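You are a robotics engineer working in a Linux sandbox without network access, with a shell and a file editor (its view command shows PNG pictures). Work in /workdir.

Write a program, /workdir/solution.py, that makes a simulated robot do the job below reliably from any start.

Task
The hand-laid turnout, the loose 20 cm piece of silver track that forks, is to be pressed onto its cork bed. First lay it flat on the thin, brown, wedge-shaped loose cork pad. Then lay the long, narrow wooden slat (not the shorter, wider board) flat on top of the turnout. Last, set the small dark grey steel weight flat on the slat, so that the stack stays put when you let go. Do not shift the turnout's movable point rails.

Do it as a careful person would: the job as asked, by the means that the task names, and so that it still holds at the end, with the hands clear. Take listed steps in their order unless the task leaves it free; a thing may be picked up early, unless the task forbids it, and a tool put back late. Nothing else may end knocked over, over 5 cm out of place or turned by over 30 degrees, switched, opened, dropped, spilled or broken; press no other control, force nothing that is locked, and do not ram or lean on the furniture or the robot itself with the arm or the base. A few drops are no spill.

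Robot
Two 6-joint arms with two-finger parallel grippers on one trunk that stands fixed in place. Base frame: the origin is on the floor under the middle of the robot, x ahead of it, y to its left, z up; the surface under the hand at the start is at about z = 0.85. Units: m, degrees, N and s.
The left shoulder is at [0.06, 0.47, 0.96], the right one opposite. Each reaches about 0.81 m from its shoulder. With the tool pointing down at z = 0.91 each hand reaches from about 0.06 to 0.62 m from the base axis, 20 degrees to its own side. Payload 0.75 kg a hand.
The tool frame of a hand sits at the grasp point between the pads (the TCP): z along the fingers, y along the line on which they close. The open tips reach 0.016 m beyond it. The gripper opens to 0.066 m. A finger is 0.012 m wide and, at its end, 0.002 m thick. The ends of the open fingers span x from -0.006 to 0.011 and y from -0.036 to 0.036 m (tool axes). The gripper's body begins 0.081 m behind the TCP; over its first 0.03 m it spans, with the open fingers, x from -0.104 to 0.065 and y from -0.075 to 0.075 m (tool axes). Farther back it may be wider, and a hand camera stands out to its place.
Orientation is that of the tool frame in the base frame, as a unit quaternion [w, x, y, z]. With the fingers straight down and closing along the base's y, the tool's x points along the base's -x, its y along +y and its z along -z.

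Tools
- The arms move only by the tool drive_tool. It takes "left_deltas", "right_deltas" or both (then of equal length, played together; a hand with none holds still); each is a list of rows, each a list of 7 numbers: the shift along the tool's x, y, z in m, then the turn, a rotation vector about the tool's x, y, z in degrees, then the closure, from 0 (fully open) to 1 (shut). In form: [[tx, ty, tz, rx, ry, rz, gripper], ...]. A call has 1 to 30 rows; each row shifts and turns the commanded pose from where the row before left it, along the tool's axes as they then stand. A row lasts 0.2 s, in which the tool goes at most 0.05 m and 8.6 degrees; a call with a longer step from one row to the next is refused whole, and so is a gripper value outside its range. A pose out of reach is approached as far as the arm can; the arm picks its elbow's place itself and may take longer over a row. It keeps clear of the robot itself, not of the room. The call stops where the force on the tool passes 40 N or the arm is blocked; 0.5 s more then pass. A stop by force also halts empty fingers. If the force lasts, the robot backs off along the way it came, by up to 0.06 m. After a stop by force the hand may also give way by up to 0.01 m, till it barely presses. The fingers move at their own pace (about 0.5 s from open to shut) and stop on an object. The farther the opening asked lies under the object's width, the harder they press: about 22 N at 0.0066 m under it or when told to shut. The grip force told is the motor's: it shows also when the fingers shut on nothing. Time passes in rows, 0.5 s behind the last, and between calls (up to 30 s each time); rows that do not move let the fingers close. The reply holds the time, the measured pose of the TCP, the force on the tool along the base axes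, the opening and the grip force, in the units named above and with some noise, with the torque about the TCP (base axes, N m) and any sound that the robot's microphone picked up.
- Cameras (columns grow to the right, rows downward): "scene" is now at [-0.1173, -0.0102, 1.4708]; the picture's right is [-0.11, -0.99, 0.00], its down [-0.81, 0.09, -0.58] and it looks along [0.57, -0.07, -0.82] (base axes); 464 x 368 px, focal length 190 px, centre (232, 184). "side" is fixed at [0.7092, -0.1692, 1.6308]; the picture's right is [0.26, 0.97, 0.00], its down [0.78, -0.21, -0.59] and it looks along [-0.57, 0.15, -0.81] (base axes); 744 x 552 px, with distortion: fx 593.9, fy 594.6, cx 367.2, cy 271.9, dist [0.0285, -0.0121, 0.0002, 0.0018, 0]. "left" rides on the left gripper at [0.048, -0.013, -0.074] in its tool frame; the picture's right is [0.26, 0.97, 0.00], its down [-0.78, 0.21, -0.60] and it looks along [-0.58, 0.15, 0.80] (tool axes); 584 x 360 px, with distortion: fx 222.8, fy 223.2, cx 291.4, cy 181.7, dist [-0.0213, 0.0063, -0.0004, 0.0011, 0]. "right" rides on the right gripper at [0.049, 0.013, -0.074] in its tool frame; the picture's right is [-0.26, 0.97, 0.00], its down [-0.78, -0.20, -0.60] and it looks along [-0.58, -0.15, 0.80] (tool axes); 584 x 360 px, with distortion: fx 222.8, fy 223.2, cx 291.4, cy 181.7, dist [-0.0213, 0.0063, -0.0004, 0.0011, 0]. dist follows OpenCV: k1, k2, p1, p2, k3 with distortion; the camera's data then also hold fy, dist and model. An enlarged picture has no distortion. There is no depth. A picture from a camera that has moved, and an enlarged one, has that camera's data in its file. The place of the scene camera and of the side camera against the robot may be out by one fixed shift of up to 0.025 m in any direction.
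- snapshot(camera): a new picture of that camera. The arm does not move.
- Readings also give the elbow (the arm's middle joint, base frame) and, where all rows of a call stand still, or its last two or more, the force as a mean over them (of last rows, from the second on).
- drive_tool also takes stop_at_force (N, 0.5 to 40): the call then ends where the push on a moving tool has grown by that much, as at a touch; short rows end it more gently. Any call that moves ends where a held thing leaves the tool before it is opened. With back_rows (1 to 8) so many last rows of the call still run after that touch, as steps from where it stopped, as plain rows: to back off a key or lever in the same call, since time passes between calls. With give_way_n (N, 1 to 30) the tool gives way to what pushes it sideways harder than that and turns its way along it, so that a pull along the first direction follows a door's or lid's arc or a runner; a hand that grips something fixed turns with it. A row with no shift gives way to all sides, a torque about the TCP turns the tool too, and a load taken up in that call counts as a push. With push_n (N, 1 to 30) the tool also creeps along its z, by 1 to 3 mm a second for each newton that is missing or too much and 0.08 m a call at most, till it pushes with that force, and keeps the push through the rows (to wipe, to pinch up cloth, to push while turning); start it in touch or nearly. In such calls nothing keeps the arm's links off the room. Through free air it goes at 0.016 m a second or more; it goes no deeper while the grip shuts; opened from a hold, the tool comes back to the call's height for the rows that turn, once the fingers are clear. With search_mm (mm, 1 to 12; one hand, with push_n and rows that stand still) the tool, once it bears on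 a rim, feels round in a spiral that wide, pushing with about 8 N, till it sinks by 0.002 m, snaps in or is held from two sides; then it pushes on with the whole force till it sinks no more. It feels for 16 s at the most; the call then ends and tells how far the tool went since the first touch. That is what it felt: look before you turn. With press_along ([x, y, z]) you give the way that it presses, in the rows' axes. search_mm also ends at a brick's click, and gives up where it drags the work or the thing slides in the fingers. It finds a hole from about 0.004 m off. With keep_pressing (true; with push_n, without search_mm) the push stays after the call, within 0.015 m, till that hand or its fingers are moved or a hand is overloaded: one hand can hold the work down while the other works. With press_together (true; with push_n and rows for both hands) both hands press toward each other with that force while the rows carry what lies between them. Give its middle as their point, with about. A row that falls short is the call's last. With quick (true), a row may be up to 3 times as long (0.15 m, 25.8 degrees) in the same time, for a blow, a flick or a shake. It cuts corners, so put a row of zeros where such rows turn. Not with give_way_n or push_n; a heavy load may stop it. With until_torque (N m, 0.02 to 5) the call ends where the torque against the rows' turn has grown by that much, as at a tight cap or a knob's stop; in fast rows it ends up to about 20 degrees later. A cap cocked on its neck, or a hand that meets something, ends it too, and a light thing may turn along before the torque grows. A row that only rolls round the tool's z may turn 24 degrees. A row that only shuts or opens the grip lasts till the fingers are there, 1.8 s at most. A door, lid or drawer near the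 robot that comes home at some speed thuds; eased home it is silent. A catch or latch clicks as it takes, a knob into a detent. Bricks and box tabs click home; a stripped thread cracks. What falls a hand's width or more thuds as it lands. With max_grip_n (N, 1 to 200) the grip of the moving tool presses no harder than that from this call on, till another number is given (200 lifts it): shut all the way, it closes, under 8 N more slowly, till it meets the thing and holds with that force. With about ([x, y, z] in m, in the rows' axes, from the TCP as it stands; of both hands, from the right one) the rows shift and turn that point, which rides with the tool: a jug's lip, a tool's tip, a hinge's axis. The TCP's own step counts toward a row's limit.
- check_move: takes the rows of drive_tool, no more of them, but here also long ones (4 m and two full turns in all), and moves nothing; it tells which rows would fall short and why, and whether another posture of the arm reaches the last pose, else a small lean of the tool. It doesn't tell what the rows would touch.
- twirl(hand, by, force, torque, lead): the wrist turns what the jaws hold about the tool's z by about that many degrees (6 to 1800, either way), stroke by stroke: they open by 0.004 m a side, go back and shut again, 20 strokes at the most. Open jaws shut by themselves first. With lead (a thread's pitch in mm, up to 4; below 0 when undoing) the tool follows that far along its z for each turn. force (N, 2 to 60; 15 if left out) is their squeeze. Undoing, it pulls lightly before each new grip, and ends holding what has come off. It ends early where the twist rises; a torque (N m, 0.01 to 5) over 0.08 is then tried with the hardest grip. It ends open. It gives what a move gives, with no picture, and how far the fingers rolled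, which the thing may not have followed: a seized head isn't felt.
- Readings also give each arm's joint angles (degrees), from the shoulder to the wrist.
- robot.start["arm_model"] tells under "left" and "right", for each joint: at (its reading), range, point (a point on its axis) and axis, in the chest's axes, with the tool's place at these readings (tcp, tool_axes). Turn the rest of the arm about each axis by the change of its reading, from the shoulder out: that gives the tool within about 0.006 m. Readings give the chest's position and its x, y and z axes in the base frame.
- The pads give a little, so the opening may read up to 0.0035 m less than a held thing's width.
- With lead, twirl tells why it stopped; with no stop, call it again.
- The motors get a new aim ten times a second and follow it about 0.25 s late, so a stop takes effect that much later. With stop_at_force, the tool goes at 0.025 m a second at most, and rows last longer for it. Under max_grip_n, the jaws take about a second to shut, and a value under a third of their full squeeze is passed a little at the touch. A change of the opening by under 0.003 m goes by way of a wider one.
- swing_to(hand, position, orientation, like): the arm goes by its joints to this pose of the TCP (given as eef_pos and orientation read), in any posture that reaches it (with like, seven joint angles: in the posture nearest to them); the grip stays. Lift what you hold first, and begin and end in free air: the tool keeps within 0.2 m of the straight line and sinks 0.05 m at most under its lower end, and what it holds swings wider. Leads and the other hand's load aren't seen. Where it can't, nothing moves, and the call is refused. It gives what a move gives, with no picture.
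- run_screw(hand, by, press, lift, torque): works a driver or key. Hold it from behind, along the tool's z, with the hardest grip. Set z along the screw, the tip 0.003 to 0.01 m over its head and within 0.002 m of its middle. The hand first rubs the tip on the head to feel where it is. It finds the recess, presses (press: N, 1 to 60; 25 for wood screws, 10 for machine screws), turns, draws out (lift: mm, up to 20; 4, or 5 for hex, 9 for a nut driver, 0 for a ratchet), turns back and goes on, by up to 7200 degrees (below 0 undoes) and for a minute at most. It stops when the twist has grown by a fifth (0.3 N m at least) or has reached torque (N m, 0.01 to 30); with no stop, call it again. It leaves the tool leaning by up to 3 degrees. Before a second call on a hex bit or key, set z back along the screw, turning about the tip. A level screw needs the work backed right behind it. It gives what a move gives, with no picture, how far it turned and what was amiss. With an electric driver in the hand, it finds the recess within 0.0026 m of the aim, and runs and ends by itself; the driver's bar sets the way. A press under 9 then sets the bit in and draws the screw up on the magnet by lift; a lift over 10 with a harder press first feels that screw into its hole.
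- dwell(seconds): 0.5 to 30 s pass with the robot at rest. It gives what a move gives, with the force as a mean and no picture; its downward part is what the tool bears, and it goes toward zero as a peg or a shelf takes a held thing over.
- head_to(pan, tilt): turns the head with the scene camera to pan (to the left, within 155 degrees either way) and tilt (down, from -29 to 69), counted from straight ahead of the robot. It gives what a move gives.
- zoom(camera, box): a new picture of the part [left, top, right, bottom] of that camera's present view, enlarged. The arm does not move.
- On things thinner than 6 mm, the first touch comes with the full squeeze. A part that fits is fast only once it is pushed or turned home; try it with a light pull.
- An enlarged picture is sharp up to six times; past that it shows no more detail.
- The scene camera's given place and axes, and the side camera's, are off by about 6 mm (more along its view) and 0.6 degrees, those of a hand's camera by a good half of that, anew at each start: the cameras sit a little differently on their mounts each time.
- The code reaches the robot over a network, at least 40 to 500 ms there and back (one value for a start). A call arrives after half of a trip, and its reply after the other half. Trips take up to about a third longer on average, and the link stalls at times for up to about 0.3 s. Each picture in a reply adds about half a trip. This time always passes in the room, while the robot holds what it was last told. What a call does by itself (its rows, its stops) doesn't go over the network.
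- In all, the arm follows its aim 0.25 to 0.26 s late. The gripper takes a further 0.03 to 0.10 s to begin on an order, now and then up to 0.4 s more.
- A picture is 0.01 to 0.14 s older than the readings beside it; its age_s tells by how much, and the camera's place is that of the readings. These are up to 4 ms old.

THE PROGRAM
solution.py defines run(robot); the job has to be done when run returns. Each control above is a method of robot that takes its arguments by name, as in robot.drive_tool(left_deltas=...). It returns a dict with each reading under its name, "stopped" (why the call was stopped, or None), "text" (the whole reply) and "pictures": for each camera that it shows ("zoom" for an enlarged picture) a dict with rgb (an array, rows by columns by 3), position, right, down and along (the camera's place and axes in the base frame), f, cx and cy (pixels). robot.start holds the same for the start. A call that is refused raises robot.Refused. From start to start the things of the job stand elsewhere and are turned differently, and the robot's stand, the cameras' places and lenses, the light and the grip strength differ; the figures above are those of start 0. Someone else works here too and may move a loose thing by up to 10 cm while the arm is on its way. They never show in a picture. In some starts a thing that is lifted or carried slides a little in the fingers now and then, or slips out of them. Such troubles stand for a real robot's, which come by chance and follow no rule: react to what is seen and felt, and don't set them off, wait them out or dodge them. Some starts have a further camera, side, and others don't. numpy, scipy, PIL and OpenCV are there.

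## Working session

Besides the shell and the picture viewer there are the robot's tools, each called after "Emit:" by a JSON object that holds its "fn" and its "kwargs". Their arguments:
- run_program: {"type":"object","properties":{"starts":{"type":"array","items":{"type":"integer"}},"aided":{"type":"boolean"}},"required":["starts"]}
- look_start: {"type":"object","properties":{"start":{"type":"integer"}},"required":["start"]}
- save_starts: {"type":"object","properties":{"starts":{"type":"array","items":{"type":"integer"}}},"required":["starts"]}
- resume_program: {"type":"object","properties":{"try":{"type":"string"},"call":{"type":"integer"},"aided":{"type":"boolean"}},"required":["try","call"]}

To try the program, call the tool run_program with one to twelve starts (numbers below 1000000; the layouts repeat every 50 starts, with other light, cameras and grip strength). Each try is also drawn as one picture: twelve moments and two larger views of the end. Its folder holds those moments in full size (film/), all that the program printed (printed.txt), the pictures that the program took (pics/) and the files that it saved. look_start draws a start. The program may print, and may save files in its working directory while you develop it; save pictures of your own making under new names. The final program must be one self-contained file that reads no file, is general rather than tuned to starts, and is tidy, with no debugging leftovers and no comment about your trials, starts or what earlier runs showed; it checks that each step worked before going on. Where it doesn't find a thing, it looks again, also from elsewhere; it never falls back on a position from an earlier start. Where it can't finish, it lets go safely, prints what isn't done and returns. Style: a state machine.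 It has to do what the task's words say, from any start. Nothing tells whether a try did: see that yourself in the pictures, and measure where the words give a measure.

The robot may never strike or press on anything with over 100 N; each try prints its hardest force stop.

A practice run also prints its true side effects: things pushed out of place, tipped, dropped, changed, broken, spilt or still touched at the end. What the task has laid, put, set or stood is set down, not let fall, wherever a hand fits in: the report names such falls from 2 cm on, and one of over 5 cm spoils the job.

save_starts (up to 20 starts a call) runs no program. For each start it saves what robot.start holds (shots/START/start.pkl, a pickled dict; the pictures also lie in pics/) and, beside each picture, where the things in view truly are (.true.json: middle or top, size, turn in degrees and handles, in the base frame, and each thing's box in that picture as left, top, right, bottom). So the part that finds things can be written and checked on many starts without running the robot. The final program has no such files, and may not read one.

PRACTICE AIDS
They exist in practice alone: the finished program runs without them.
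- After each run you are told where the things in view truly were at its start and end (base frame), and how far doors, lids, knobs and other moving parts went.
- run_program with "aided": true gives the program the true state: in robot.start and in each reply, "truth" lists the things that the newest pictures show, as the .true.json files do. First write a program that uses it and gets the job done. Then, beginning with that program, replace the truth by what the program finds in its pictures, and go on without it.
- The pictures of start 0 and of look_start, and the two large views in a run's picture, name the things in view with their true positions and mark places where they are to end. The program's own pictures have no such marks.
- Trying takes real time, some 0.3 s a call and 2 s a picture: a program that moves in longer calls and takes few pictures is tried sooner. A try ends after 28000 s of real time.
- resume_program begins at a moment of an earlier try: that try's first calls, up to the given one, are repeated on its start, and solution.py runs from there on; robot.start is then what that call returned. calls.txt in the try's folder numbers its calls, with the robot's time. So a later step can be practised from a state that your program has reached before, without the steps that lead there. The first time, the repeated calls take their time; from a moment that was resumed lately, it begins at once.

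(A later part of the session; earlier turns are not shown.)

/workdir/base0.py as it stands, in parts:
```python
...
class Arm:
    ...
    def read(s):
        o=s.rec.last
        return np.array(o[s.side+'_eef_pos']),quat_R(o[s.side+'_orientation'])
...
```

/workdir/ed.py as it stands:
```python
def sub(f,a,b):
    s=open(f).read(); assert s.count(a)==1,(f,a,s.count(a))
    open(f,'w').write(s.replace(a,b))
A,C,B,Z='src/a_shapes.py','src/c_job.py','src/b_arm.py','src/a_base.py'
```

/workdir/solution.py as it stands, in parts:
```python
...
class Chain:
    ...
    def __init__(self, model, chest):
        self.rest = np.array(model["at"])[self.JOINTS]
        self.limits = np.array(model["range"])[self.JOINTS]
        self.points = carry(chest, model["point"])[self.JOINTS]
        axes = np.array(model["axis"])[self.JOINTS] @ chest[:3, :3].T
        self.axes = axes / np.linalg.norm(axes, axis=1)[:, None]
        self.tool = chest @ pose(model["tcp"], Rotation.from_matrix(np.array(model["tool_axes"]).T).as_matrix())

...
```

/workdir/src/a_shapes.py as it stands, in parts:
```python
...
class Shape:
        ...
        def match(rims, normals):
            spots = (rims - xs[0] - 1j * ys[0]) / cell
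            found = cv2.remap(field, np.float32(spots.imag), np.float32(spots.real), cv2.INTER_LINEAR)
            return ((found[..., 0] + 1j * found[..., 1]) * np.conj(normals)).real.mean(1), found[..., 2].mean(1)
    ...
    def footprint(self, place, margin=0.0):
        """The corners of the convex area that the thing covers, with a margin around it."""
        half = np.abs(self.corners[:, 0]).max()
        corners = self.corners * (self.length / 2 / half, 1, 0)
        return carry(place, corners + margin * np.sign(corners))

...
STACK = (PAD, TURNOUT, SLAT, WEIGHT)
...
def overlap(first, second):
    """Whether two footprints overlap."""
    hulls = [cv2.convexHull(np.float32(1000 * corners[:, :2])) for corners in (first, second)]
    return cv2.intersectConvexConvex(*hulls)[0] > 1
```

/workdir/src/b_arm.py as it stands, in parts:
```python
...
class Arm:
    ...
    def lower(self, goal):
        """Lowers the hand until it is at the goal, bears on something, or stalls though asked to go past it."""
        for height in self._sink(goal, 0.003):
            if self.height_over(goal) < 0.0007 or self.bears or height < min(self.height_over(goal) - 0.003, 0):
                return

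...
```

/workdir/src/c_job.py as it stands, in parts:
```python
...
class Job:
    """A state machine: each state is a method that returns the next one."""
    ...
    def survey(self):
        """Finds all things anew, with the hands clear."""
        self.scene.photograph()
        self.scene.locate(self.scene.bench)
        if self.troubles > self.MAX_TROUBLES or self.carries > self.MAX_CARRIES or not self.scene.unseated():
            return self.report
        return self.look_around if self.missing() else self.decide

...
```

```bash
cd /workdir; sed -n 1,330p src/c_job.py
```

```text
# ---------------------------------------------------------------- the bench as a whole

class Scene:
    """What the head's camera shows: the map of the bench and the places of the things on it."""

    CLUTTER_HEIGHT = 0.032
    # How far a thing may lie from its seat: lengthwise, sideways and turned.
    LEEWAY = {TURNOUT: (0.019, 0.0065, 5), SLAT: (0.014, 0.0045, 4), WEIGHT: (0.014, 0.0045, 12)}

    def __init__(self, robot):
        self.robot, self.places, self.earlier = robot, {}, {}
        robot.head_to(pan=0, tilt=52)
        whole = View(robot.snapshot(camera="scene")["pictures"]["scene"])
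        size = np.array(whole.log.shape[1::-1]) * whole.focal[0] / 740
        middles = whole.project([(0.37, 0.215, BENCH_Z), (0.37, -0.205, BENCH_Z)])
        self.boxes = [[int(value) for value in (*(middle - size / 2), *(middle + size / 2))] for middle in middles]
        self.tilt, self.rise = np.eye(3), 0.0
        self.grey_before = None     # the grey parts of the map when the turnout was last seen uncovered
        self.photograph()

    def photograph(self):
        self.pictures = [self.robot.zoom(camera="scene", box=box)["pictures"]["zoom"] for box in self.boxes]
        self.earlier, self.places = {**self.earlier, **self.places}, {}
        self._draw_map()

    def _draw_map(self):
        views = [View(picture) for picture in self.pictures]
        for view in views:
            view.pose = pose(view.eye + (0, 0, self.rise), self.tilt @ view.pose[:3, :3])
        self.bench = BenchMap(views)

    def calibrate(self, hand_views):
        """Corrects the camera's tilt by pictures of the hands' cameras and its height by the things' sizes."""
        equations = [self.bench.register(view, search=True) for view in hand_views]
        self.tilt = turn(camera_tilt([equation for equation in equations if equation]))
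        self._draw_map()
        for _ in range(2):
            scale = np.mean([shape.apparent_size(self.bench) or 1 for shape in (TURNOUT, SLAT)])
            self.rise += (self.bench.eye[2] - BENCH_Z) * (1 / scale - 1)
            note('calibrated', [e is not None for e in equations], turn_vector(self.tilt), round(scale, 4))
            self._draw_map()

    def locate(self, view, least=0.66):
        """Seeks the things that are still missing in a map, from the top of the stack down."""
        for shape in STACK[::-1]:
            if shape not in self.places:
                self._seek(shape, view, least)
            if shape in self.places:
                view = view.without(shape.body(self.places[shape], 0.001))
        if TURNOUT in self.places and not self.load_on(TURNOUT, self.places[TURNOUT]):
            self.grey_before = grow(self._grey(), 4)

    def _seek(self, shape, view, least):
        earlier = self.earlier.get(shape)
        note(dump=('known', view, shape.name, earlier))
        place = shape.find(view, earlier, min(least, 0.54) if shape is WEIGHT else least)   # it may lie on its side
        if place is not None:
            place = self._rest(shape, place, view.eye)
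        if earlier is not None:     # within the stack, edges crowd and hide each other: what the hands knew holds
            covered = bool(self.load_on(shape, earlier))
            if place is None:
                place = earlier if covered else None
            elif (covered or earlier[2, 3] > BENCH_Z) and shape.near(earlier, place, (0.005, 0.0035, 3)):
                place = earlier
        if place is not None:
            self.places[shape] = place

    def _rest(self, shape, place, eye):
        """Slides a place along the line of sight until it rests on the bench or on a thing lower in the stack."""
        def at_level(level):
            sight = eye - (place @ shape.face)[:3, 3]
            x, y, _ = place[:3, 3] + sight * (level - place[2, 3]) / sight[2]
            return level_pose(x, y, level, yaw_of(place))

        for lower in STACK[:STACK.index(shape)][::-1]:
            if lower in self.earlier:
                lifted = at_level(self.earlier[lower][2, 3] + lower.height)
                if lower.near(self.earlier[lower], lifted, (lower.length / 2, lower.width / 2, np.inf)):
                    return lifted
        return at_level(BENCH_Z)

    def load_on(self, shape, place):
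        """The things later in the stack that lie on a thing at this place."""
        return [upper for upper in STACK[STACK.index(shape) + 1:] if upper in self.places
                and overlap(upper.footprint(self.places[upper]), shape.footprint(place))]

    def ground(self, shape, area):
        """The level of the highest top in an area, apart from this thing's own."""
        return max([place[2, 3] + other.height for other, place in self.places.items()
                    if other is not shape and overlap(area, other.footprint(place, 0.001))], default=BENCH_Z)

    def under(self, shape, margin):
        """The things lower in the stack that a thing, widened by a margin, lies over."""
        footprint = shape.footprint(self.places[shape], margin)
        return [lower for lower in STACK[:STACK.index(shape)] if overlap(footprint, lower.footprint(self.places[lower]))]

    def slat_on_top(self):
        """Whether the slat lies level on what is under it, its middle well within that thing's edges."""
        return any(lower.near(self.places[lower], self.places[SLAT], (0.4 * lower.length, 0.3 * lower.width, np.inf))
                   for lower in self.under(SLAT, 0)[-1:])

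    def seat(self, shape):
        """Where a thing belongs: centred on the one before it in the stack."""
        return self.places[below(shape)] @ pose((0, 0, below(shape).height))

    def _seated(self, shape):
        """Whether a thing is seen on its seat. One that already bears a load is given more leeway."""
        if shape not in self.places or below(shape) not in self.places:
            return False
        place = self.places[shape]
        leeway = np.array(self.LEEWAY[shape]) * (1.4 if self.load_on(shape, place) else 1)
        return shape.near(self.seat(shape), place, leeway) and not (shape is TURNOUT and self._track_sticks_out())

    def _grey(self):
        """Where the map is much less yellow than wood, as the track and the weight are."""
        return shrink((blur(self.bench.log, 1.5) - self.bench.colour) @ HUES[:, 1] < -0.1, 1)

    def _track_sticks_out(self):
        """Whether track shows beside the slat where there was none: the covered turnout has been knocked."""
        if self.grey_before is None or WEIGHT not in self.places:
            return False
        around = self.bench.covered_by(TURNOUT.footprint(self.places[TURNOUT], 0.03))
        around &= ~self.bench.covered_by(WEIGHT.body(self.places[WEIGHT], 0.008))
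        note('   sticks out', np.count_nonzero(around & self._grey() & ~self.grey_before))
        return np.count_nonzero(around & self._grey() & ~self.grey_before) > 300

    def unseated(self):
        """The things from the first one on that is not seen to lie on its seat."""
        return next((STACK[index:] for index in range(1, len(STACK)) if not self._seated(STACK[index])), ())

    def _clutter(self, size):
        """Where the map shows something other than bare wood or the job's things, at least `size` mm thick."""
        mask = shrink(grow(~self.bench.wood, 4), 4) & self.bench.clear
        for shape, place in self.places.items():
            mask &= ~self.bench.covered_by(shape.body(place, 0.007))
        return grow(shrink(mask, size // 2), size // 2 - 2)

    def room(self, *ignored):
        """A function that tells how far places (complex) are from the bench's edge and from all other things."""
        bench = self.bench
        taken = self._clutter(8) | ~bench.clear
        for shape, place in self.places.items():
            if shape not in ignored:
                taken |= bench.covered_by(shape.footprint(place, 0.002))
        if TURNOUT not in ignored:
            taken |= bench.covered_by(TURNOUT.footprint(self.seat(TURNOUT)))
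        return bench.distance_to(taken)

    def highest_under(self, moved, way):
        """The level of the highest top that a thing passes over on its way through these places."""
        level, clutter = BENCH_Z, self._clutter(22)
        for place in way:
            swept = moved.footprint(raised(place, BENCH_Z - place[2, 3]), 0.012)
            if clutter[self.bench.covered_by(swept)].any():
                return BENCH_Z + self.CLUTTER_HEIGHT
            for shape, other in self.places.items():
                if shape is not moved and overlap(swept, shape.footprint(other)):
                    level = max(level, other[2, 3] + shape.height)
        return level


# ---------------------------------------------------------------- planning

def flat(place):
    """A place as a position and a heading, both complex."""
    return place[:3, 3] @ (1, 1j, 0), np.exp(1j * np.radians(yaw_of(place)))


class Grip:
    """How a hand takes a thing: at which of its holds, which way round, and leaning by how much."""

    def __init__(self, arm, shape, hold, flip, pitch):
        self.arm, self.shape, self.flip, self.pitch = arm, shape, flip, pitch
        self.frame, self.width = hold
        self.offset = self.frame[0, 3]
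        # Held near an end or in leaning fingers, the turnout pivots; held where it tapers, it may turn a little.
        self.drags = shape is TURNOUT and (pitch != 0 or abs(self.offset) > 0.06)
        self.unsteady = self.drags or shape is TURNOUT and self.offset > 0
        self.endwise = self.width == shape.length
        self.keys = [(shape, self.offset), (shape, self.offset, arm, flip, pitch)]

    @classmethod
    def choices(cls, arms, shape):
        return [cls(arm, shape, hold, flip, pitch) for arm in arms for hold in shape.holds
                for flip in (0, 180) for pitch in (0, -8, 8, -16, 16, -24, 24)]

    def hand(self, place):
        """The hand's pose on the thing: fingertips level with its underside, or higher on the tall weight."""
        height = 0.0043 * abs(np.sin(np.radians(self.pitch))) + (0.004 if self.shape is WEIGHT else 0)
        lean = pose(rotation=turn((0, -self.pitch, 0)))
        return place @ self.frame @ level_pose(0, 0, height, self.flip) @ lean @ FINGERS_DOWN @ pose(-TIP)

    def cost(self, start, goal, gain=0.0):
        """How awkward it is to carry the thing between flat places (also arrays of them); infinite if impossible.

        `gain` is the reach that the hand may add at the goal by leaning.
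        """
        pitch, length = np.radians(self.pitch), HAND_LENGTH + TIP[2]
        height = BENCH_Z + 0.025 + length * np.cos(pitch)
        tips = [position + self.offset * heading for position, heading in (start, goal)]
        facing = flat(self.frame)[1] * (-1 if self.flip else 1)
        twists = [np.angle(heading * facing / self.arm.bearing(tip)) for tip, (_, heading) in zip(tips, (start, goal))]
        twist, swing = np.maximum(np.abs(twists[0]), np.abs(twists[1])), twists[1] - twists[0]
        longest, possible = 0, twist < np.radians(155)
        for share in np.linspace(0, 1, 5):
            tip = tips[0] + share * (tips[1] - tips[0])
            ahead = np.exp(1j * (np.angle(self.arm.bearing(tip)) + twists[0] + share * swing))
            stretch = self.arm.stretch(tip - length * np.sin(pitch) * ahead, height)
            longest, possible = np.maximum(longest, stretch), possible & (stretch < Arm.FULL_STRETCH + share * gain)
        off_centre = (self.offset - self.shape.holds[0][0][0, 3]) / (0.003 if self.shape is TURNOUT else 0.01)
        if self.shape is TURNOUT:
            off_centre = 1.5 + self.offset / 0.04 if self.offset > 0 else max(off_centre, -6)
        cost = ((np.maximum(longest - self.arm.easy_stretch, 0) / 0.013) ** 3 + (self.pitch / 8) ** 2
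                + (twist / np.radians(130)) ** 2 + np.abs(swing) / 4 + off_centre ** 2)
        if self.drags:
            cost = cost + (25 if self.pitch else 0) + np.abs(tips[1] - tips[0]) / 0.004 + np.abs(np.angle(goal[1] / start[1], deg=True))
        return np.where(possible, cost, np.inf)

    def cost_to_seat(self, start, seat):
        if self.unsteady:
            return np.full(np.shape(start[0]), np.inf)
        return self.cost(start, flat(seat), gain=0.03)

    def _lanes(self, scene):
        """The areas that the closing fingertips sweep, left and right of the thing, and the ground's level in each."""
        lane = np.array([(x, self.width / 2 + y, 0) for x in (-0.005, 0.005) for y in (-0.001, 0.007)])
        lanes = [carry(scene.places[self.shape] @ self.frame, lane * (1, side, 1)) for side in (1, -1)]
        return lanes, [scene.ground(self.shape, lane) for lane in lanes]

    def taking_cost(self, scene, room, failed):
        """The cost of earlier failures and of what is under the fingers; a raised one could catch the point rails."""
        lanes, levels = self._lanes(scene)
        rails = carry(scene.places[TURNOUT], POINT_RAILS)
        catches = any(level > BENCH_Z and overlap(lane, rails) for lane, level in zip(lanes, levels))
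        cost = 1.5 * sum(map(failed.count, self.keys))
        if self.shape is SLAT and scene.slat_on_top():
            return cost + 8 * catches
        space = room(np.mean(lanes, 1) @ (1, 1j, 0)).min()
        return cost + (max(0, 0.012 - space) / 0.0036) ** 2 + (sum(levels) - 2 * BENCH_Z) / 0.00005 + 300 * catches

    def hovers(self, scene):
        """Whether the fingertips stop in the air: on the weight, on top of the stack and past the bench's edge."""
        over_bench = scene.bench.clear[scene.bench.covered_by(np.vstack(self._lanes(scene)[0]))].any()
        return self.shape is WEIGHT or self.shape is SLAT and scene.slat_on_top() or not over_bench

    def footing(self, scene):
        """The thing's place as the fingers have to meet it.

        A thin thing may lean on what lies beside it: the lower fingertip then goes down to the ground
        and the other one stays just above its own. On the tall weight both stay above the higher one,
        and on a slat that lies on top of the stack, above its underside.
        """
        place, (left, right) = scene.places[self.shape], self._lanes(scene)[1]
        if self.shape is SLAT and scene.slat_on_top():
            return raised(place, scene.ground(SLAT, SLAT.footprint(place)) + 0.0012 - place[2, 3])
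        if self.shape is WEIGHT:
            return raised(place, max(0, max(left, right) - 0.002 - place[2, 3]))
        step = left - right + 0.001 * np.sign(round(left - right, 4))
        roll = pose(rotation=turn((np.degrees(np.arctan2(step, self.width + 0.008)), 0, 0)))
        return raised(place, min(left, right) + abs(step) / 2 - place[2, 3]) @ self.frame @ roll @ inverse(self.frame)


def free_spots(shape, room):
    """The flat places where a thing can be put down on the bench, and what it costs that some are cramped."""
    xs, ys, yaws = np.meshgrid(np.arange(0.18, 0.5, 0.012), np.arange(-0.25, 0.25, 0.012), np.arange(0, 360, 15))
    positions, headings = (xs + 1j * ys).ravel(), np.exp(1j * np.radians(yaws.ravel()))
    corners = shape.footprint(np.eye(4)) @ (1, 1j, 0)
    outline = np.linspace(corners, np.roll(corners, -1), 12, endpoint=False).ravel()
    frame, width = shape.holds[0]
    fingers = frame[0, 3] + np.array([1j, -1j]) * (width / 2 + 0.008)
    space = room(positions + headings * np.append(outline, fingers)[:, None]).min(0)
    usable = space > 0.008
    return (positions[usable], headings[usable]), (np.maximum(0.025 - space[usable], 0) / 0.01) ** 2


def cheapest_spot(spots, costs):
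    position, heading = spots[0][costs.argmin()], spots[1][costs.argmin()]
    return level_pose(position.real, position.imag, BENCH_Z, np.angle(heading, deg=True))


def plan_transfer(scene, arms, shape, aside, failed):
    """Options (cost, grip, goal, purpose) for the next carry of a thing.

    The goal is the thing's seat if one hand can well bring it there and it is not to go aside,
    else a free spot from where it can be brought there.
    """
    place, room = scene.places[shape], scene.room(shape)
    grips = Grip.choices(arms, shape)
    seats = [scene.seat(shape if not aside else TURNOUT) @ level_pose(0, 0, 0, flip)
             for flip in range(0, 360, shape.period)]
    taking = {grip: grip.taking_cost(scene, room, failed) for grip in grips}
    options = [(taking[grip] + grip.cost_to_seat(flat(place), seat), grip, seat, "seat")
               for grip in grips for seat in seats if not aside]
    spots, cramped = free_spots(shape, room)
    if len(cramped) and all(cost > 8 for cost, *_ in options):
        onward = np.min([grip.cost_to_seat(spots, seat) for grip in grips for seat in seats], 0)
        detour = 8 + cramped + (np.minimum(onward, 60) if aside else onward)
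        detour[np.abs(spots[0] - flat(place)[0]) < 0.02] = np.inf
        for grip in grips:
            costs = taking[grip] + grip.cost(flat(place), spots) + detour
            options.append((costs.min(), grip, cheapest_spot(spots, costs), "spot"))
    return options


def plan_tipping(scene, arms, failed):
    """Options for a weight that lies on its side: it is taken by its ends and rolled past its tipping point."""
    room, ends = scene.room(WEIGHT), (level_pose(0, 0, 0, 90), WEIGHT.length)
    spots, cramped = free_spots(WEIGHT, room)
    options = []
    for arm, flip, pitch in product(arms, (0, 180), (24, -24)):
        grip, rolled = Grip(arm, WEIGHT, ends, flip, pitch), Grip(arm, WEIGHT, ends, flip, -pitch)
        costs = grip.cost(flat(scene.places[WEIGHT]), spots) + rolled.cost(spots, spots) + 5 * cramped
        on_edge = raised(rolled.hand(cheapest_spot(spots, costs)) @ inverse(grip.hand(np.eye(4))), 0.0055)
        options.append((costs.min() + grip.taking_cost(scene, room, failed), grip, on_edge, "spot"))
    return options


def plan_sliding(scene, arms, failed):
    """Options for a slat that lies too close beside the stack for a finger: it is slid away by its top."""
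    place, top = scene.places[SLAT], (level_pose(0, 0, SLAT.height, 90), 0.04)
    goal = place @ pose((0, -0.02 * np.sign(SLAT.offset(place, scene.places[PAD])[1]), 0))
    grips = [Grip(arm, SLAT, top, flip, pitch) for arm, flip, pitch in product(arms, (0, 180), range(-24, 25, 8))]
    return [(40 + grip.cost(flat(place), flat(goal)) + sum(map(failed.count, grip.keys)), grip, goal, "slide")
            for grip in grips]


def plan_way(scene, grip, held, end):
    """The cost of the best way to carry a load to a pose of the hand, and the pose at that way's bend.
```

```bash
cd /workdir; sed -n 331,623p src/c_job.py; diff -r src src_v11 && echo same
```

```text
    The load is to stay over the bench and, as it may sag or slip, not to pass over other things.
    """
    arm, shape, start = grip.arm, grip.shape, grip.arm.hand
    first, last, swing = flat(start)[0], flat(end)[0], arm.swing(start, end)
    xs, ys, shares = np.meshgrid(*[np.linspace(-0.12, 0.12, 9)] * 2, np.linspace(0, 1, 5))
    bends, shares = (first + last) / 2 + (xs + 1j * ys).ravel(), shares.ravel()
    hands, turns = [np.vstack([np.linspace(begin, middle, 20), np.linspace(middle, finish, 20)])
                    for begin, middle, finish in ((first, bends, last), (0, shares * swing, swing))]

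    def track(point):
        return hands + (point @ (1, 1j, 0) - first) * np.exp(1j * np.radians(turns))

    def length_near(along, distance):
        places = track(carry(start @ held, (along * shape.length, 0, 0)))
        nearness = np.clip(1 - (distance(places[1:]) - shape.width / 2) / 0.015, 0, 1)
        return (np.abs(np.diff(places, axis=0)) * nearness).sum(0)

    cost = np.abs(bends - first) + np.abs(last - bends) + 0.02 * np.abs(shares - 0.5)
    cost += 20 * length_near(0, scene.bench.distance_to(~scene.bench.clear))
    for room in (scene.room(shape), scene.room(shape, *STACK[:STACK.index(shape)])):
        cost += 2 * sum(length_near(along, room) for along in np.linspace(-0.47, 0.47, 6))
    wrist = carry(start, (0, 0, -HAND_LENGTH))
    stretch = arm.stretch(track(wrist), wrist[2])
    cost += 100 * np.maximum(stretch.max(0) - max(arm.easy_stretch + 0.02, stretch[[0, -1]].max()), 0)
    twists = arm.twist(start) + turns - np.angle(arm.bearing(hands) / arm.bearing(first), deg=True)
    cost += np.maximum(np.abs(twists).max(0) - 160, 0)
    bend, share = bends[cost.argmin()], shares[cost.argmin()]
    note('   way %.2f direct %.2f' % (cost.min(), cost[len(cost) // 2]), np.round(1e3 * (bend - (first + last) / 2)), share)
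    return cost.min(), pose((bend.real, bend.imag, start[2, 3]), turn((0, 0, share * swing)) @ start[:3, :3])


# ---------------------------------------------------------------- the job

class Job:
    """A state machine: each state is a method that returns the next one."""

    MAX_TROUBLES, MAX_CARRIES = 16, 28
    CLEARANCE = 0.024                       # under a load, which may sag or slide in the fingers
    HIGHEST_CARRY = BENCH_Z + 0.045
    SHORT_BY = {TURNOUT: 0.0012, SLAT: 0.003, WEIGHT: 0.002}
    LOOKOUTS = ((0.42, 0.22), (0.42, 0.05), (0.3, 0.05), (0.3, 0.22))

    def __init__(self, robot):
        self.robot = robot
        self.arms = [Arm(robot, side) for side in ("left", "right")]
        self.first_views = [(View(robot.start["pictures"][arm.side]), arm.joints) for arm in self.arms]
        self.scene = None
        self.grip = self.goal = None        # of the carry under way
        self.purpose = None                 # of that carry: "seat", "spot", "slide" or "back"
        self.held = None                    # the thing's pose in the hand's frame
        self.failed = []                    # the keys of the grips that ended in trouble
        self.doubted = {}                   # places at which a hand's camera has missed a thing
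        self.weight_tipped = False          # whether the fingers have felt the weight lying on its side
        self.slat_missed = False            # whether they have closed over the slat, which is thus not leaning
        self.troubles = self.carries = 0

    def run(self):
        state = self.prepare
        while state:
            note(state.__name__)
            try:
                state = state()
            except (Trouble, self.robot.Refused, cv2.error, ValueError) as trouble:
                print(f"{state.__name__}: {trouble}")
                note('TROUBLE', trouble)
                self.troubles += 1
                if self.grip:       # a thing may slip from the best hold, so only a failed grasp counts against that
                    self.failed += self.grip.keys if self.held is None else self.grip.keys[1:]
                state = self.recover if self.troubles < self.MAX_TROUBLES + 8 else self.report

    # ---- states

    def prepare(self):
        """Clears the head's view, maps the bench and ties the arms to that map."""
        for arm in self.arms:
            arm.park()
        self.scene = Scene(self.robot)
        self.scene.calibrate([view for view, _ in self.first_views])
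        for arm, (view, joints) in zip(self.arms, self.first_views):
            if self.scene.bench.register(view, search=True):
                arm.learn(view, joints)
        return self.survey

    def survey(self):
        """Finds all things anew, with the hands clear."""
        self.scene.photograph()
        self.scene.locate(self.scene.bench)
        if self.troubles > self.MAX_TROUBLES or self.carries > self.MAX_CARRIES or not self.scene.unseated():
            return self.report
        return self.look_around if self.missing() else self.decide

    def look_around(self):
        """Seeks what the head's camera misses with the hands' cameras."""
        maps = [self.scene.bench]
        for arm in self.arms:
            for x, y in self.LOOKOUTS:
                if self.missing():
                    arm.move(arm.within_reach(arm.upright(x, y, BENCH_Z + 0.16)), step=0.04)
                    maps.append(BenchMap([arm.look(self.scene.bench)]))
                    self.scene.locate(maps[-1])
            arm.park()
        for least in (0.6, 0.54, 0.48):     # a thing that leans on another shows its outline less well
            for view in maps:
                if self.missing():
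                    self.scene.locate(view, least)
        if self.missing():
            raise Trouble("not found: " + ", ".join(self.missing()))
        return self.decide if self.scene.unseated() else self.report

    def decide(self):
        """Plans the next carry: the lowest thing that is not on its seat, or first what is in its way."""
        scene = self.scene
        shape, *later = scene.unseated()
        in_the_way = scene.load_on(shape, scene.places[shape]) + [
            other for other in later if other in scene.places
            and overlap(other.footprint(scene.places[other], 0.008), shape.footprint(scene.seat(shape)))]
        shape = max(in_the_way, key=STACK.index, default=shape)
        # Fingers that take a thing off the stack may drag what is under it, so that has to be seen bare again.
        aside = bool(in_the_way) or bool(scene.under(shape, 0.005))
        if shape is WEIGHT and self.weight_tipped:
            options, self.weight_tipped = plan_tipping(scene, self.arms, self.failed), False
        else:
            options = plan_transfer(scene, self.arms, shape, aside, self.failed)
        if shape is SLAT and aside and not scene.under(SLAT, -0.008 if self.slat_missed else -0.003):
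            options, self.slat_missed = options + plan_sliding(scene, self.arms, self.failed), False
        cost, *plan = min(options, key=lambda option: option[0], default=(np.inf,))
        if np.isinf(cost):
            raise Trouble(f"no hand can bring the {shape.name} to its place")
        note('PLAN', shape.name, plan[0].arm.side, 'offset', round(plan[0].offset, 3), 'flip', plan[0].flip, 'pitch', plan[0].pitch, plan[2], plan[1][:3, 3], round(yaw_of(plan[1])), 'cost %.1f' % cost, 'endwise' * bool(plan[0].endwise))
        self.grip, self.goal, self.purpose = plan
        self.carries += 1
        return self.approach

    def approach(self):
        """Brings the open fingers down over the thing, looking twice whether it is still there."""
        grip, arm, shape = self.grip, self.grip.arm, self.grip.shape
        arm.asked_opening = grip.width + 0.016
        arm.move(arm.within_reach(raised(grip.hand(self.scene.places[shape]), 0.085)), step=0.04)
        self.confirm(shape)
        hand = grip.hand(grip.footing(self.scene))
        clear = 0.024 if shape is WEIGHT else 0.009
        arm.move(raised(hand, clear + 0.025), raised(hand, clear + 0.005), step=0.012)
        self.confirm(shape)
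        arm.settle(grip.hand(grip.footing(self.scene)), clear)
        return self.slide if self.purpose == "slide" else self.grasp

    def slide(self):
        """Presses the fingertips on the slat and draws it clear of the stack."""
        grip, arm = self.grip, self.grip.arm
        hand = grip.hand(self.scene.places[SLAT])
        arm.touch(hand, grip.width + 0.008)
        depth = arm.height_over(hand) - 0.004
        arm.move(raised(hand, depth), raised(grip.hand(self.goal), depth), step=0.003, free=False)
        note('   slid', gap(grip.hand(self.goal), arm.hand)[0] * 1e3)
        return self.let_go

    def grasp(self):
        """Takes the thing by its sides; the thin ones need the fingertips down on what they lie on."""
        grip, arm, shape = self.grip, self.grip.arm, self.grip.shape
        place = grip.footing(self.scene)
        hand = grip.hand(place)
        note('   footing', turn_vector((inverse(self.scene.places[shape]) @ place)[:3, :3]), np.array(grip._lanes(self.scene)[1]) * 1e3 - 850)
        if grip.hovers(self.scene):
            place = self.scene.places[shape]
            arm.lower(hand)
            arm.rest()
        else:
            arm.touch(hand, grip.width + 0.008)
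        if not arm.pinch(grip.width):
            self.weight_tipped = shape is WEIGHT and not grip.endwise and arm.pinch(shape.height)
            self.slat_missed = shape is SLAT
            raise Trouble(f"the {shape.name} is not properly between the fingers")
        note('   grasped', gap(hand, arm.hand)[0] * 1e3, gap(hand, arm.hand)[1])
        along, _, up = carry(inverse(place), arm.hand[:3, 3]) - carry(inverse(place), hand[:3, 3])
        self.held = inverse(hand) @ place @ pose((-along, 0, -up))
        arm.move(raised(arm.hand, 0.008), raised(arm.hand, self.CLEARANCE), step=0.008)
        self.check_load()
        return self.transport

    def transport(self):
        """Carries the thing over its goal. It stops beside a seat first, to see the support."""
        arm, shape = self.grip.arm, self.grip.shape
        if self.purpose == "seat":
            above = raised(self.goal @ inverse(self.held), 0.03)
            sides = [pose(self.goal[:3, :3] @ (0, side, 0) + above[:3, :3] @ (0.025, 0, 0) * (1, 1, 0)) @ above
                     for side in (0.05, -0.05)]
            self.travel(arm.within_reach(min(sides, key=lambda hand: 2 * abs(arm.bearing(flat(hand)[0]))
                                             + plan_way(self.scene, self.grip, self.held, arm.within_reach(hand))[0])))
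            on_seat = inverse(self.scene.seat(shape)) @ self.goal
            self.confirm(below(shape), self.check_load())
            self.goal = self.scene.seat(shape) @ on_seat
        hand = self.hand_at_goal()
        self.travel(hand)
        arm.move(raised(hand, 0.013), step=0.01)
        self.check_load()
        arm.settle(hand, 0.008)
        return self.set_down

    def set_down(self):
        """Lowers the thing onto its goal. On the stack it stops just short: rubbing would drag what lies there."""
        arm, shape = self.grip.arm, self.grip.shape
        arm.lower(raised(self.hand_at_goal(), self.SHORT_BY[shape] if self.goal[2, 3] > BENCH_Z else 0))
        landed = arm.hand @ self.held
        note('   landed', gap(self.goal, landed)[0] * 1e3, gap(self.goal, landed)[1])
        self.scene.places[shape] = level_pose(*landed[:2, 3], self.goal[2, 3], yaw_of(landed))
        return self.let_go

    def let_go(self):
        """Opens the fingers a little, draws them straight up and clears the view."""
        arm, self.held = self.grip.arm, None
        arm.set_opening(self.grip.width + 0.012)
        if arm.hand[2, 3] < BENCH_Z + 0.08:
            arm.move(raised(arm.hand, 0.01), raised(arm.hand, 0.03),
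                     arm.within_reach(raised(arm.hand, 0.09)), step=0.015)
        arm.park()
        self.grip = None
        return self.survey

    def recover(self):
        """Puts back what the hand still holds, or puts it down on the spot if that has failed too."""
        if self.grip is None:
            for arm in self.arms:
                arm.park()
            return self.survey if self.scene else self.prepare
        if not self.holding() or self.troubles > self.MAX_TROUBLES + 4:
            return self.let_go
        if self.purpose != "back":
            self.goal, self.purpose = self.scene.places[self.grip.shape], "back"
            return self.transport
        here = self.grip.arm.hand @ self.held
        self.goal = level_pose(*here[:2, 3], BENCH_Z, yaw_of(here))
        return self.set_down

    def report(self):
        left = self.scene.unseated() if self.scene else STACK[1:]
        for shape in left:
            print(f"Not done: the {shape.name} is not seen lying on the {below(shape).name}.")
        if not left:
            print("Done: turnout on the cork pad, slat on the turnout, weight on the slat.")

    # ---- steps and checks that the states share

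    def missing(self):
        """The names of the things that the next carry needs and that have not been found."""
        needed = STACK[:len(STACK) - len(self.scene.unseated()) + 1]
        return [shape.name for shape in needed if shape not in self.scene.places]

    def holding(self):
        return self.held is not None and self.grip.arm.opening > self.grip.width - 0.004

    def hand_at_goal(self):
        return self.grip.arm.leaning(self.goal @ inverse(self.held))

    def travel(self, hand):
        """Carries the load over to the hand's pose, just high enough to clear what lies on the way."""
        arm, shape = self.grip.arm, self.grip.shape
        way = [arm.hand, plan_way(self.scene, self.grip, self.held, hand)[1], hand]
        level = self.scene.highest_under(shape, [step @ self.held for step in arm.route(*way[1:], step=0.015)])
        for index, load in enumerate([step @ self.held for step in way]):
            lift = level + self.CLEARANCE - carry(load, shape.corners)[:, 2].min()
            way[index] = raised(way[index], min(lift, self.HIGHEST_CARRY - load[2, 3]))
        note('   travel', [round(1e3 * ((end @ self.held)[2, 3] - BENCH_Z)) for end in way])
        arm.move(*way, step=0.02)

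    def confirm(self, shape, view=None):
        """Makes sure with the hand's camera that a thing still lies where it was, and corrects a small miss."""
        view = view or self.grip.arm.look(self.scene.bench)
        known = self.scene.places[shape]
        place, score, share = shape.fit(view, known)
        _, sideways, turned = shape.offset(known, place)
        note(dump=('confirm', view, shape.name, known))
        note('   confirm', shape.name, shape.offset(known, place) * (1e3, 1e3, 1), 'score %.2f share %.2f' % (score, share))
        if share < 0.1:
            return
        if score < 0.55:
            vouched_for = shape in self.doubted and shape.near(self.doubted[shape], known, (0.002, 0.0015, 1.5))
            if not vouched_for or score < 0.25:
                self.doubted[shape] = known
                raise Trouble(f"the {shape.name} is not where it was")
        elif abs(sideways) > 0.002 or abs(turned) > 2.5:
            self.scene.places[shape] = known @ level_pose(0, sideways, 0, turned)

    def check_load(self):
        """Makes sure that the thing is still in the fingers; returns the hand's picture without it."""
        arm, shape = self.grip.arm, self.grip.shape
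        if not self.holding():
            raise Trouble(f"the {shape.name} has slipped out")
        view = arm.look(self.scene.bench, shape.body(self.held, 0.004))
        note(dump=('load', view, shape.name, arm.hand @ self.held, arm.hand))
        if shape is WEIGHT and not self.grip.endwise:
            self.held = inverse(arm.hand) @ shape.fit_in_fingers(view, arm.hand @ self.held)
        return view.without(shape.body(arm.hand @ self.held, 0.002))
diff -r src/x_drop.py src_v11/x_drop.py
33c33
< TODO = ['DD']
---
> TODO = ['ADD', 'DDD']
```

```bash
cd /workdir; cat > mkfinal.py <<'EOF'
import re
head = '''"""Presses a hand-laid turnout onto its cork bed: turnout on the pad, slat on the turnout, weight on the slat.

The head's camera gives a map of the bench, on which the four things are found by outline and colour.
The arms' readings are not exact enough for such thin things, so each hand finds its true pose by
matching the wood grain in its own camera against that map. `Job` is the state machine: it surveys
the bench, carries the lowest thing that is not yet on its seat, and surveys again until all is seen
to be in place. Any trouble leads back to a fresh survey.
"""

'''
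tail = '''

def run(robot):
    Job(robot).run()
'''
body = ''.join(open('src/' + n).read() for n in ('a_base.py', 'a_shapes.py', 'b_arm.py', 'c_job.py'))
body = ''.join(l for l in body.splitlines(True) if not re.match(r'\s*note\(', l))
open('solution.py', 'w').write(head + body + tail)
EOF
python3 - <<'EOF'
from ed import *
sub(C, """        footprint = shape.footprint(self.places[shape], margin)
        return [lower for lower in STACK[:STACK.index(shape)] if overlap(footprint, lower.footprint(self.places[lower]))]
""", """        area = shape.footprint(self.places[shape], margin)
        return [lower for lower in STACK[:STACK.index(shape)] if overlap(area, lower.footprint(self.places[lower]))]
""")
sub(C, """            cost = cost + (25 if self.pitch else 0) + np.abs(tips[1] - tips[0]) / 0.004 + np.abs(np.angle(goal[1] / start[1], deg=True))
""", """            cost = (cost + (25 if self.pitch else 0) + np.abs(tips[1] - tips[0]) / 0.004
                    + np.abs(np.angle(goal[1] / start[1], deg=True)))
""")
EOF
python3 mkfinal.py; python3 -m py_compile solution.py; grep -n "note" solution.py; awk 'length>120{print FILENAME": "FNR": "length}' solution.py; python3 -m pyflakes solution.py 2>&1 | head; wc solution.py
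python3 - <<'EOF'
import ast,re
src=open('/workdir/solution.py').read()
t=ast.parse(src)
# unused functions / attributes / locals
names=[n.name for n in ast.walk(t) if isinstance(n,(ast.FunctionDef,ast.ClassDef))]
for n in set(names):
    if len(re.findall(r'\b'+n+r'\b',src))<2: print('unused def',n)
for f in ast.walk(t):
    if isinstance(f,ast.FunctionDef):
        st={n.id for n in ast.walk(f) if isinstance(n,ast.Name) and isinstance(n.ctx,ast.Store)}|{a.arg for a in f.args.args}
        ld={n.id for n in ast.walk(f) if isinstance(n,ast.Name) and isinstance(n.ctx,ast.Load)}
        if st-ld-{'_','self','cls'}: print(f.name, st-ld)
st={n.attr for n in ast.walk(t) if isinstance(n,ast.Attribute) and isinstance(n.ctx,ast.Store)}
ld={n.attr for n in ast.walk(t) if isinstance(n,ast.Attribute) and isinstance(n.ctx,ast.Load)}
print(st-ld)
for n in set(re.findall(r'\b[A-Z][A-Z_]{2,}\b',src)):
    if len(re.findall(r'\b'+n+r'\b',src))<2: print('const',n)
EOF
```

```text
python3.13: No module named pyflakes
 1447  8961 75348 solution.py
{'limits'}
const MORPH_ELLIPSE
const MORPH_OPEN
const INTER_AREA
const BORDER_REPLICATE
const CC_STAT_AREA
```

```bash
cd /workdir; python3 - <<'EOF'
from ed import *
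sub(B, """        self.limits = np.array(model["range"])[self.JOINTS]
""", "")
EOF
python3 mkfinal.py; python3 -m py_compile solution.py; cp -r src src_v12; cp solution.py final_v12.py; grep -n "open(\|import \|truth" solution.py; ls runs | tail -5; du -sh runs; df -h /workdir | tail -1
```

```text
10:import copy
11:from itertools import product
13:import cv2
14:import numpy as np
15:from scipy.optimize import least_squares
16:from scipy.spatial.transform import Rotation
027_start59
027_start64
027_start66
027_start72
027_start73
2.5G	runs
/dev/vda        252G  5.2G   76G   7% /
```

Emit:
{"fn": "run_program", "kwargs": {"starts": [703,711,724], "aided": false}}

```text
start 703: the program ran to its end; ended at 213 s after 158 calls; force stops 0; side effects: none; picture: runs/028_start703/film.png
truly, at the start (base frame, m): hand-laid turnout middle [0.309, 0.04, 0.851], turned -90.0 degrees; cork turnout pad middle [0.302, -0.117, 0.851], turned 75.0 degrees; wooden slat middle [0.477, 0.077, 0.852], turned 104.0 degrees; steel gluing weight middle [0.215, 0.106, 0.86], turned 127.0 degrees; point blades middle [0.276, 0.048, 0.852], turned to 0.0 degrees (shut 0.0, open 1.0); throw bar middle [0.223, 0.052, 0.851], slid to 0.0 (shut 0.0, open 0.002); tie stub middle [0.535, 0.174, 0.851], turned -40.0 degrees; glue spreader middle [0.56, 0.18, 0.852], turned -90.0 degrees; scrap of sandpaper middle [0.57, 0.126, 0.852]; sanding block middle [0.485, 0.375, 0.865], turned -86.0 degrees; basswood tie board middle [0.472, -0.28, 0.851], turned -90.0 degrees; needle file middle [0.579, 0.012, 0.851], turned -55.0 degrees; dried glue flake middle [0.576, -0.016, 0.85], turned -90.0 degrees; track cleaning block middle [0.565, 0.38, 0.859], turned -82.0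 degrees; nippers handle middle [0.674, 0.22, 0.857], turned to -0.0 degrees (shut 0.0, open 56.0); white styrene chip middle [0.662, 0.047, 0.851], turned -90.0 degrees
truly, at the end (base frame, m): hand-laid turnout middle [0.312, -0.119, 0.854], turned -9.0 degrees; cork turnout pad middle [0.302, -0.117, 0.851], turned 75.0 degrees; wooden slat middle [0.306, -0.119, 0.858], turned 78.0 degrees; steel gluing weight middle [0.307, -0.119, 0.87], turned 78.0 degrees; tie stain jar lid middle [0.34, -0.51, 0.895], turned -90.0 degrees; art brush middle [0.34, -0.435, 0.855], turned -2.0 degrees; tie stain jar middle [0.34, -0.51, 0.874], turned -90.0 degrees; throw bar middle [0.287, -0.202, 0.854], slid to 0.0 (shut 0.0, open 0.002); teaspoon middle [0.24, -0.55, 0.857], turned -85.0 degrees; sanding block middle [0.485, 0.375, 0.865], turned -86.0 degrees; point blades middle [0.299, -0.151, 0.855], turned to 0.0 degrees (shut 0.0, open 1.0); tumbler middle [0.44, -0.55, 0.896], turned -90.0 degrees; basswood tie board middle [0.472, -0.28, 0.851], turned -90.0 degrees; paper cup middle [0.34, -0.64, 0.906], turned -90.0 degrees; sponge middle [0.54, -0.48, 0.866]; track cleaning block middle [0.565, 0.38, 0.859], turned -82.0 degrees
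truly, parts that move: point blades turns from 0 (shut) to 1 (open) degrees: 0 at the start, 0 to 0 on the way, 0 at the end; throw bar slides from 0 (shut) to 2 (open) mm: 0 at the start, 0 to 0 on the way, 0 at the end; nippers handle turns from 0 (shut) to 56 (open) degrees: -0 at the start, -0 to -0 on the way, -0 at the end
transport: left arm: stopped in row 16 (left hand): the held thing left the tool; the commanded pose is now the measured one
Done: turnout on the cork pad, slat on the turnout, weight on the slat.

start 711: the program ran to its end; ended at 335 s after 185 calls; force stops 0; side effects: none; picture: runs/028_start711/film.png
truly, at the start (base frame, m): hand-laid turnout middle [0.309, -0.01, 0.851], turned -90.0 degrees; cork turnout pad middle [0.295, -0.114, 0.851], turned 2.0 degrees; wooden slat middle [0.417, 0.205, 0.852], turned 168.0 degrees; steel gluing weight middle [0.265, 0.197, 0.86], turned -25.0 degrees; point blades middle [0.276, -0.002, 0.852], turned to 0.0 degrees (shut 0.0, open 1.0); throw bar middle [0.223, 0.002, 0.851], slid to 0.0 (shut 0.0, open 0.002); sanding block middle [0.485, 0.325, 0.865], turned -86.0 degrees; tie stub middle [0.535, 0.124, 0.851], turned -40.0 degrees; glue spreader middle [0.56, 0.13, 0.852], turned -90.0 degrees; scrap of sandpaper middle [0.57, 0.076, 0.852]; needle file middle [0.579, -0.038, 0.851], turned -55.0 degrees; track cleaning block middle [0.565, 0.33, 0.859], turned -82.0 degrees; basswood tie board middle [0.472, -0.33, 0.851], turned -90.0 degrees; spool of solder middle [0.548, 0.43, 0.866], turned -90.0 degrees; nippers handle middle [0.674, 0.17, 0.857], turned to -0.0 degrees (shut 0.0, open 56.0); white styrene chip middle [0.662, -0.003, 0.851], turned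 -90.0 degrees
truly, at the end (base frame, m): hand-laid turnout middle [0.296, -0.124, 0.854], turned -80.0 degrees; cork turnout pad middle [0.295, -0.114, 0.851], turned 2.0 degrees; wooden slat middle [0.294, -0.118, 0.858], turned -174.0 degrees; steel gluing weight middle [0.293, -0.118, 0.87], turned 6.0 degrees; art brush middle [0.34, -0.485, 0.855], turned -2.0 degrees; tie stain jar lid middle [0.34, -0.56, 0.895], turned -90.0 degrees; tie stain jar middle [0.34, -0.56, 0.874], turned -90.0 degrees; basswood tie board middle [0.472, -0.33, 0.851], turned -90.0 degrees; sanding block middle [0.485, 0.325, 0.865], turned -86.0 degrees; point blades middle [0.262, -0.121, 0.855], turned to 0.0 degrees (shut 0.0, open 1.0); throw bar middle [0.21, -0.127, 0.854], slid to 0.0 (shut 0.0, open 0.002); teaspoon middle [0.24, -0.6, 0.857], turned -85.0 degrees; tumbler middle [0.44, -0.6, 0.896], turned -90.0 degrees; pencil middle [0.465, 0.55, 0.854], turned -87.0 degrees; paper cup middle [0.34, -0.69, 0.906], turned -90.0 degrees; spool of solder middle [0.548, 0.43, 0.866], turned -90.0 degrees
truly, parts that move: point blades turns from 0 (shut) to 1 (open) degrees: 0 at the start, 0 to 0 on the way, 0 at the end; throw bar slides from 0 (shut) to 2 (open) mm: 0 at the start, 0 to 0 on the way, 0 at the end; nippers handle turns from 0 (shut) to 56 (open) degrees: -0 at the start, -0 to -0 on the way, -0 at the end
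approach: the turnout is not where it was
Done: turnout on the cork pad, slat on the turnout, weight on the slat.

start 724: the program ran to its end; ended at 295 s after 177 calls; force stops 0; side effects: none; picture: runs/028_start724/film.png
truly, at the start (base frame, m): hand-laid turnout middle [0.409, -0.01, 0.851], turned -90.0 degrees; cork turnout pad middle [0.454, -0.171, 0.851], turned -161.0 degrees; wooden slat middle [0.562, 0.112, 0.852], turned 108.0 degrees; steel gluing weight middle [0.468, 0.203, 0.86], turned 68.0 degrees; throw bar middle [0.323, 0.001, 0.851], slid to 0.0 (shut 0.0, open 0.002); point blades middle [0.376, -0.002, 0.852], turned to 0.0 degrees (shut 0.0, open 1.0); basswood tie board middle [0.572, -0.33, 0.851], turned -90.0 degrees; dried glue flake middle [0.676, -0.066, 0.85], turned -90.0 degrees; art brush middle [0.44, -0.485, 0.855], turned -2.0 degrees; needle file middle [0.679, -0.039, 0.851], turned -55.0 degrees; tie stub middle [0.635, 0.124, 0.851], turned -40.0 degrees; sanding block middle [0.585, 0.325, 0.865], turned -86.0 degrees; scrap of sandpaper middle [0.67, 0.076, 0.852]
truly, at the end (base frame, m): hand-laid turnout middle [0.446, -0.161, 0.854], turned 116.0 degrees; cork turnout pad middle [0.454, -0.171, 0.851], turned -161.0 degrees; wooden slat middle [0.449, -0.165, 0.858], turned 23.0 degrees; steel gluing weight middle [0.449, -0.166, 0.87], turned 23.0 degrees; tie stain jar lid middle [0.44, -0.56, 0.895], turned -90.0 degrees; art brush middle [0.44, -0.485, 0.855], turned -2.0 degrees; tie stain jar middle [0.44, -0.56, 0.874], turned -90.0 degrees; teaspoon middle [0.34, -0.6, 0.857], turned -85.0 degrees; point blades middle [0.479, -0.154, 0.855], turned to 0.0 degrees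 (shut 0.0, open 1.0); basswood tie board middle [0.572, -0.33, 0.851], turned -90.0 degrees; sanding block middle [0.585, 0.325, 0.865], turned -86.0 degrees; paper cup middle [0.44, -0.69, 0.906], turned -90.0 degrees; tumbler middle [0.54, -0.6, 0.896], turned -90.0 degrees; pencil middle [0.565, 0.55, 0.854], turned -87.0 degrees
truly, parts that move: throw bar slides from 0 (shut) to 2 (open) mm: 0 at the start, 0 to 0 on the way, 0 at the end; point blades turns from 0 (shut) to 1 (open) degrees: 0 at the start, 0 to 0 on the way, 0 at the end; nippers handle turns from 0 (shut) to 56 (open) degrees: -0 at the start, -0 to -0 on the way, -0 at the end
grasp: left arm: stopped in row 6 (left hand): the held thing left the tool; the commanded pose is now the measured one
Done: turnout on the cork pad, slat on the turnout, weight on the slat.
```

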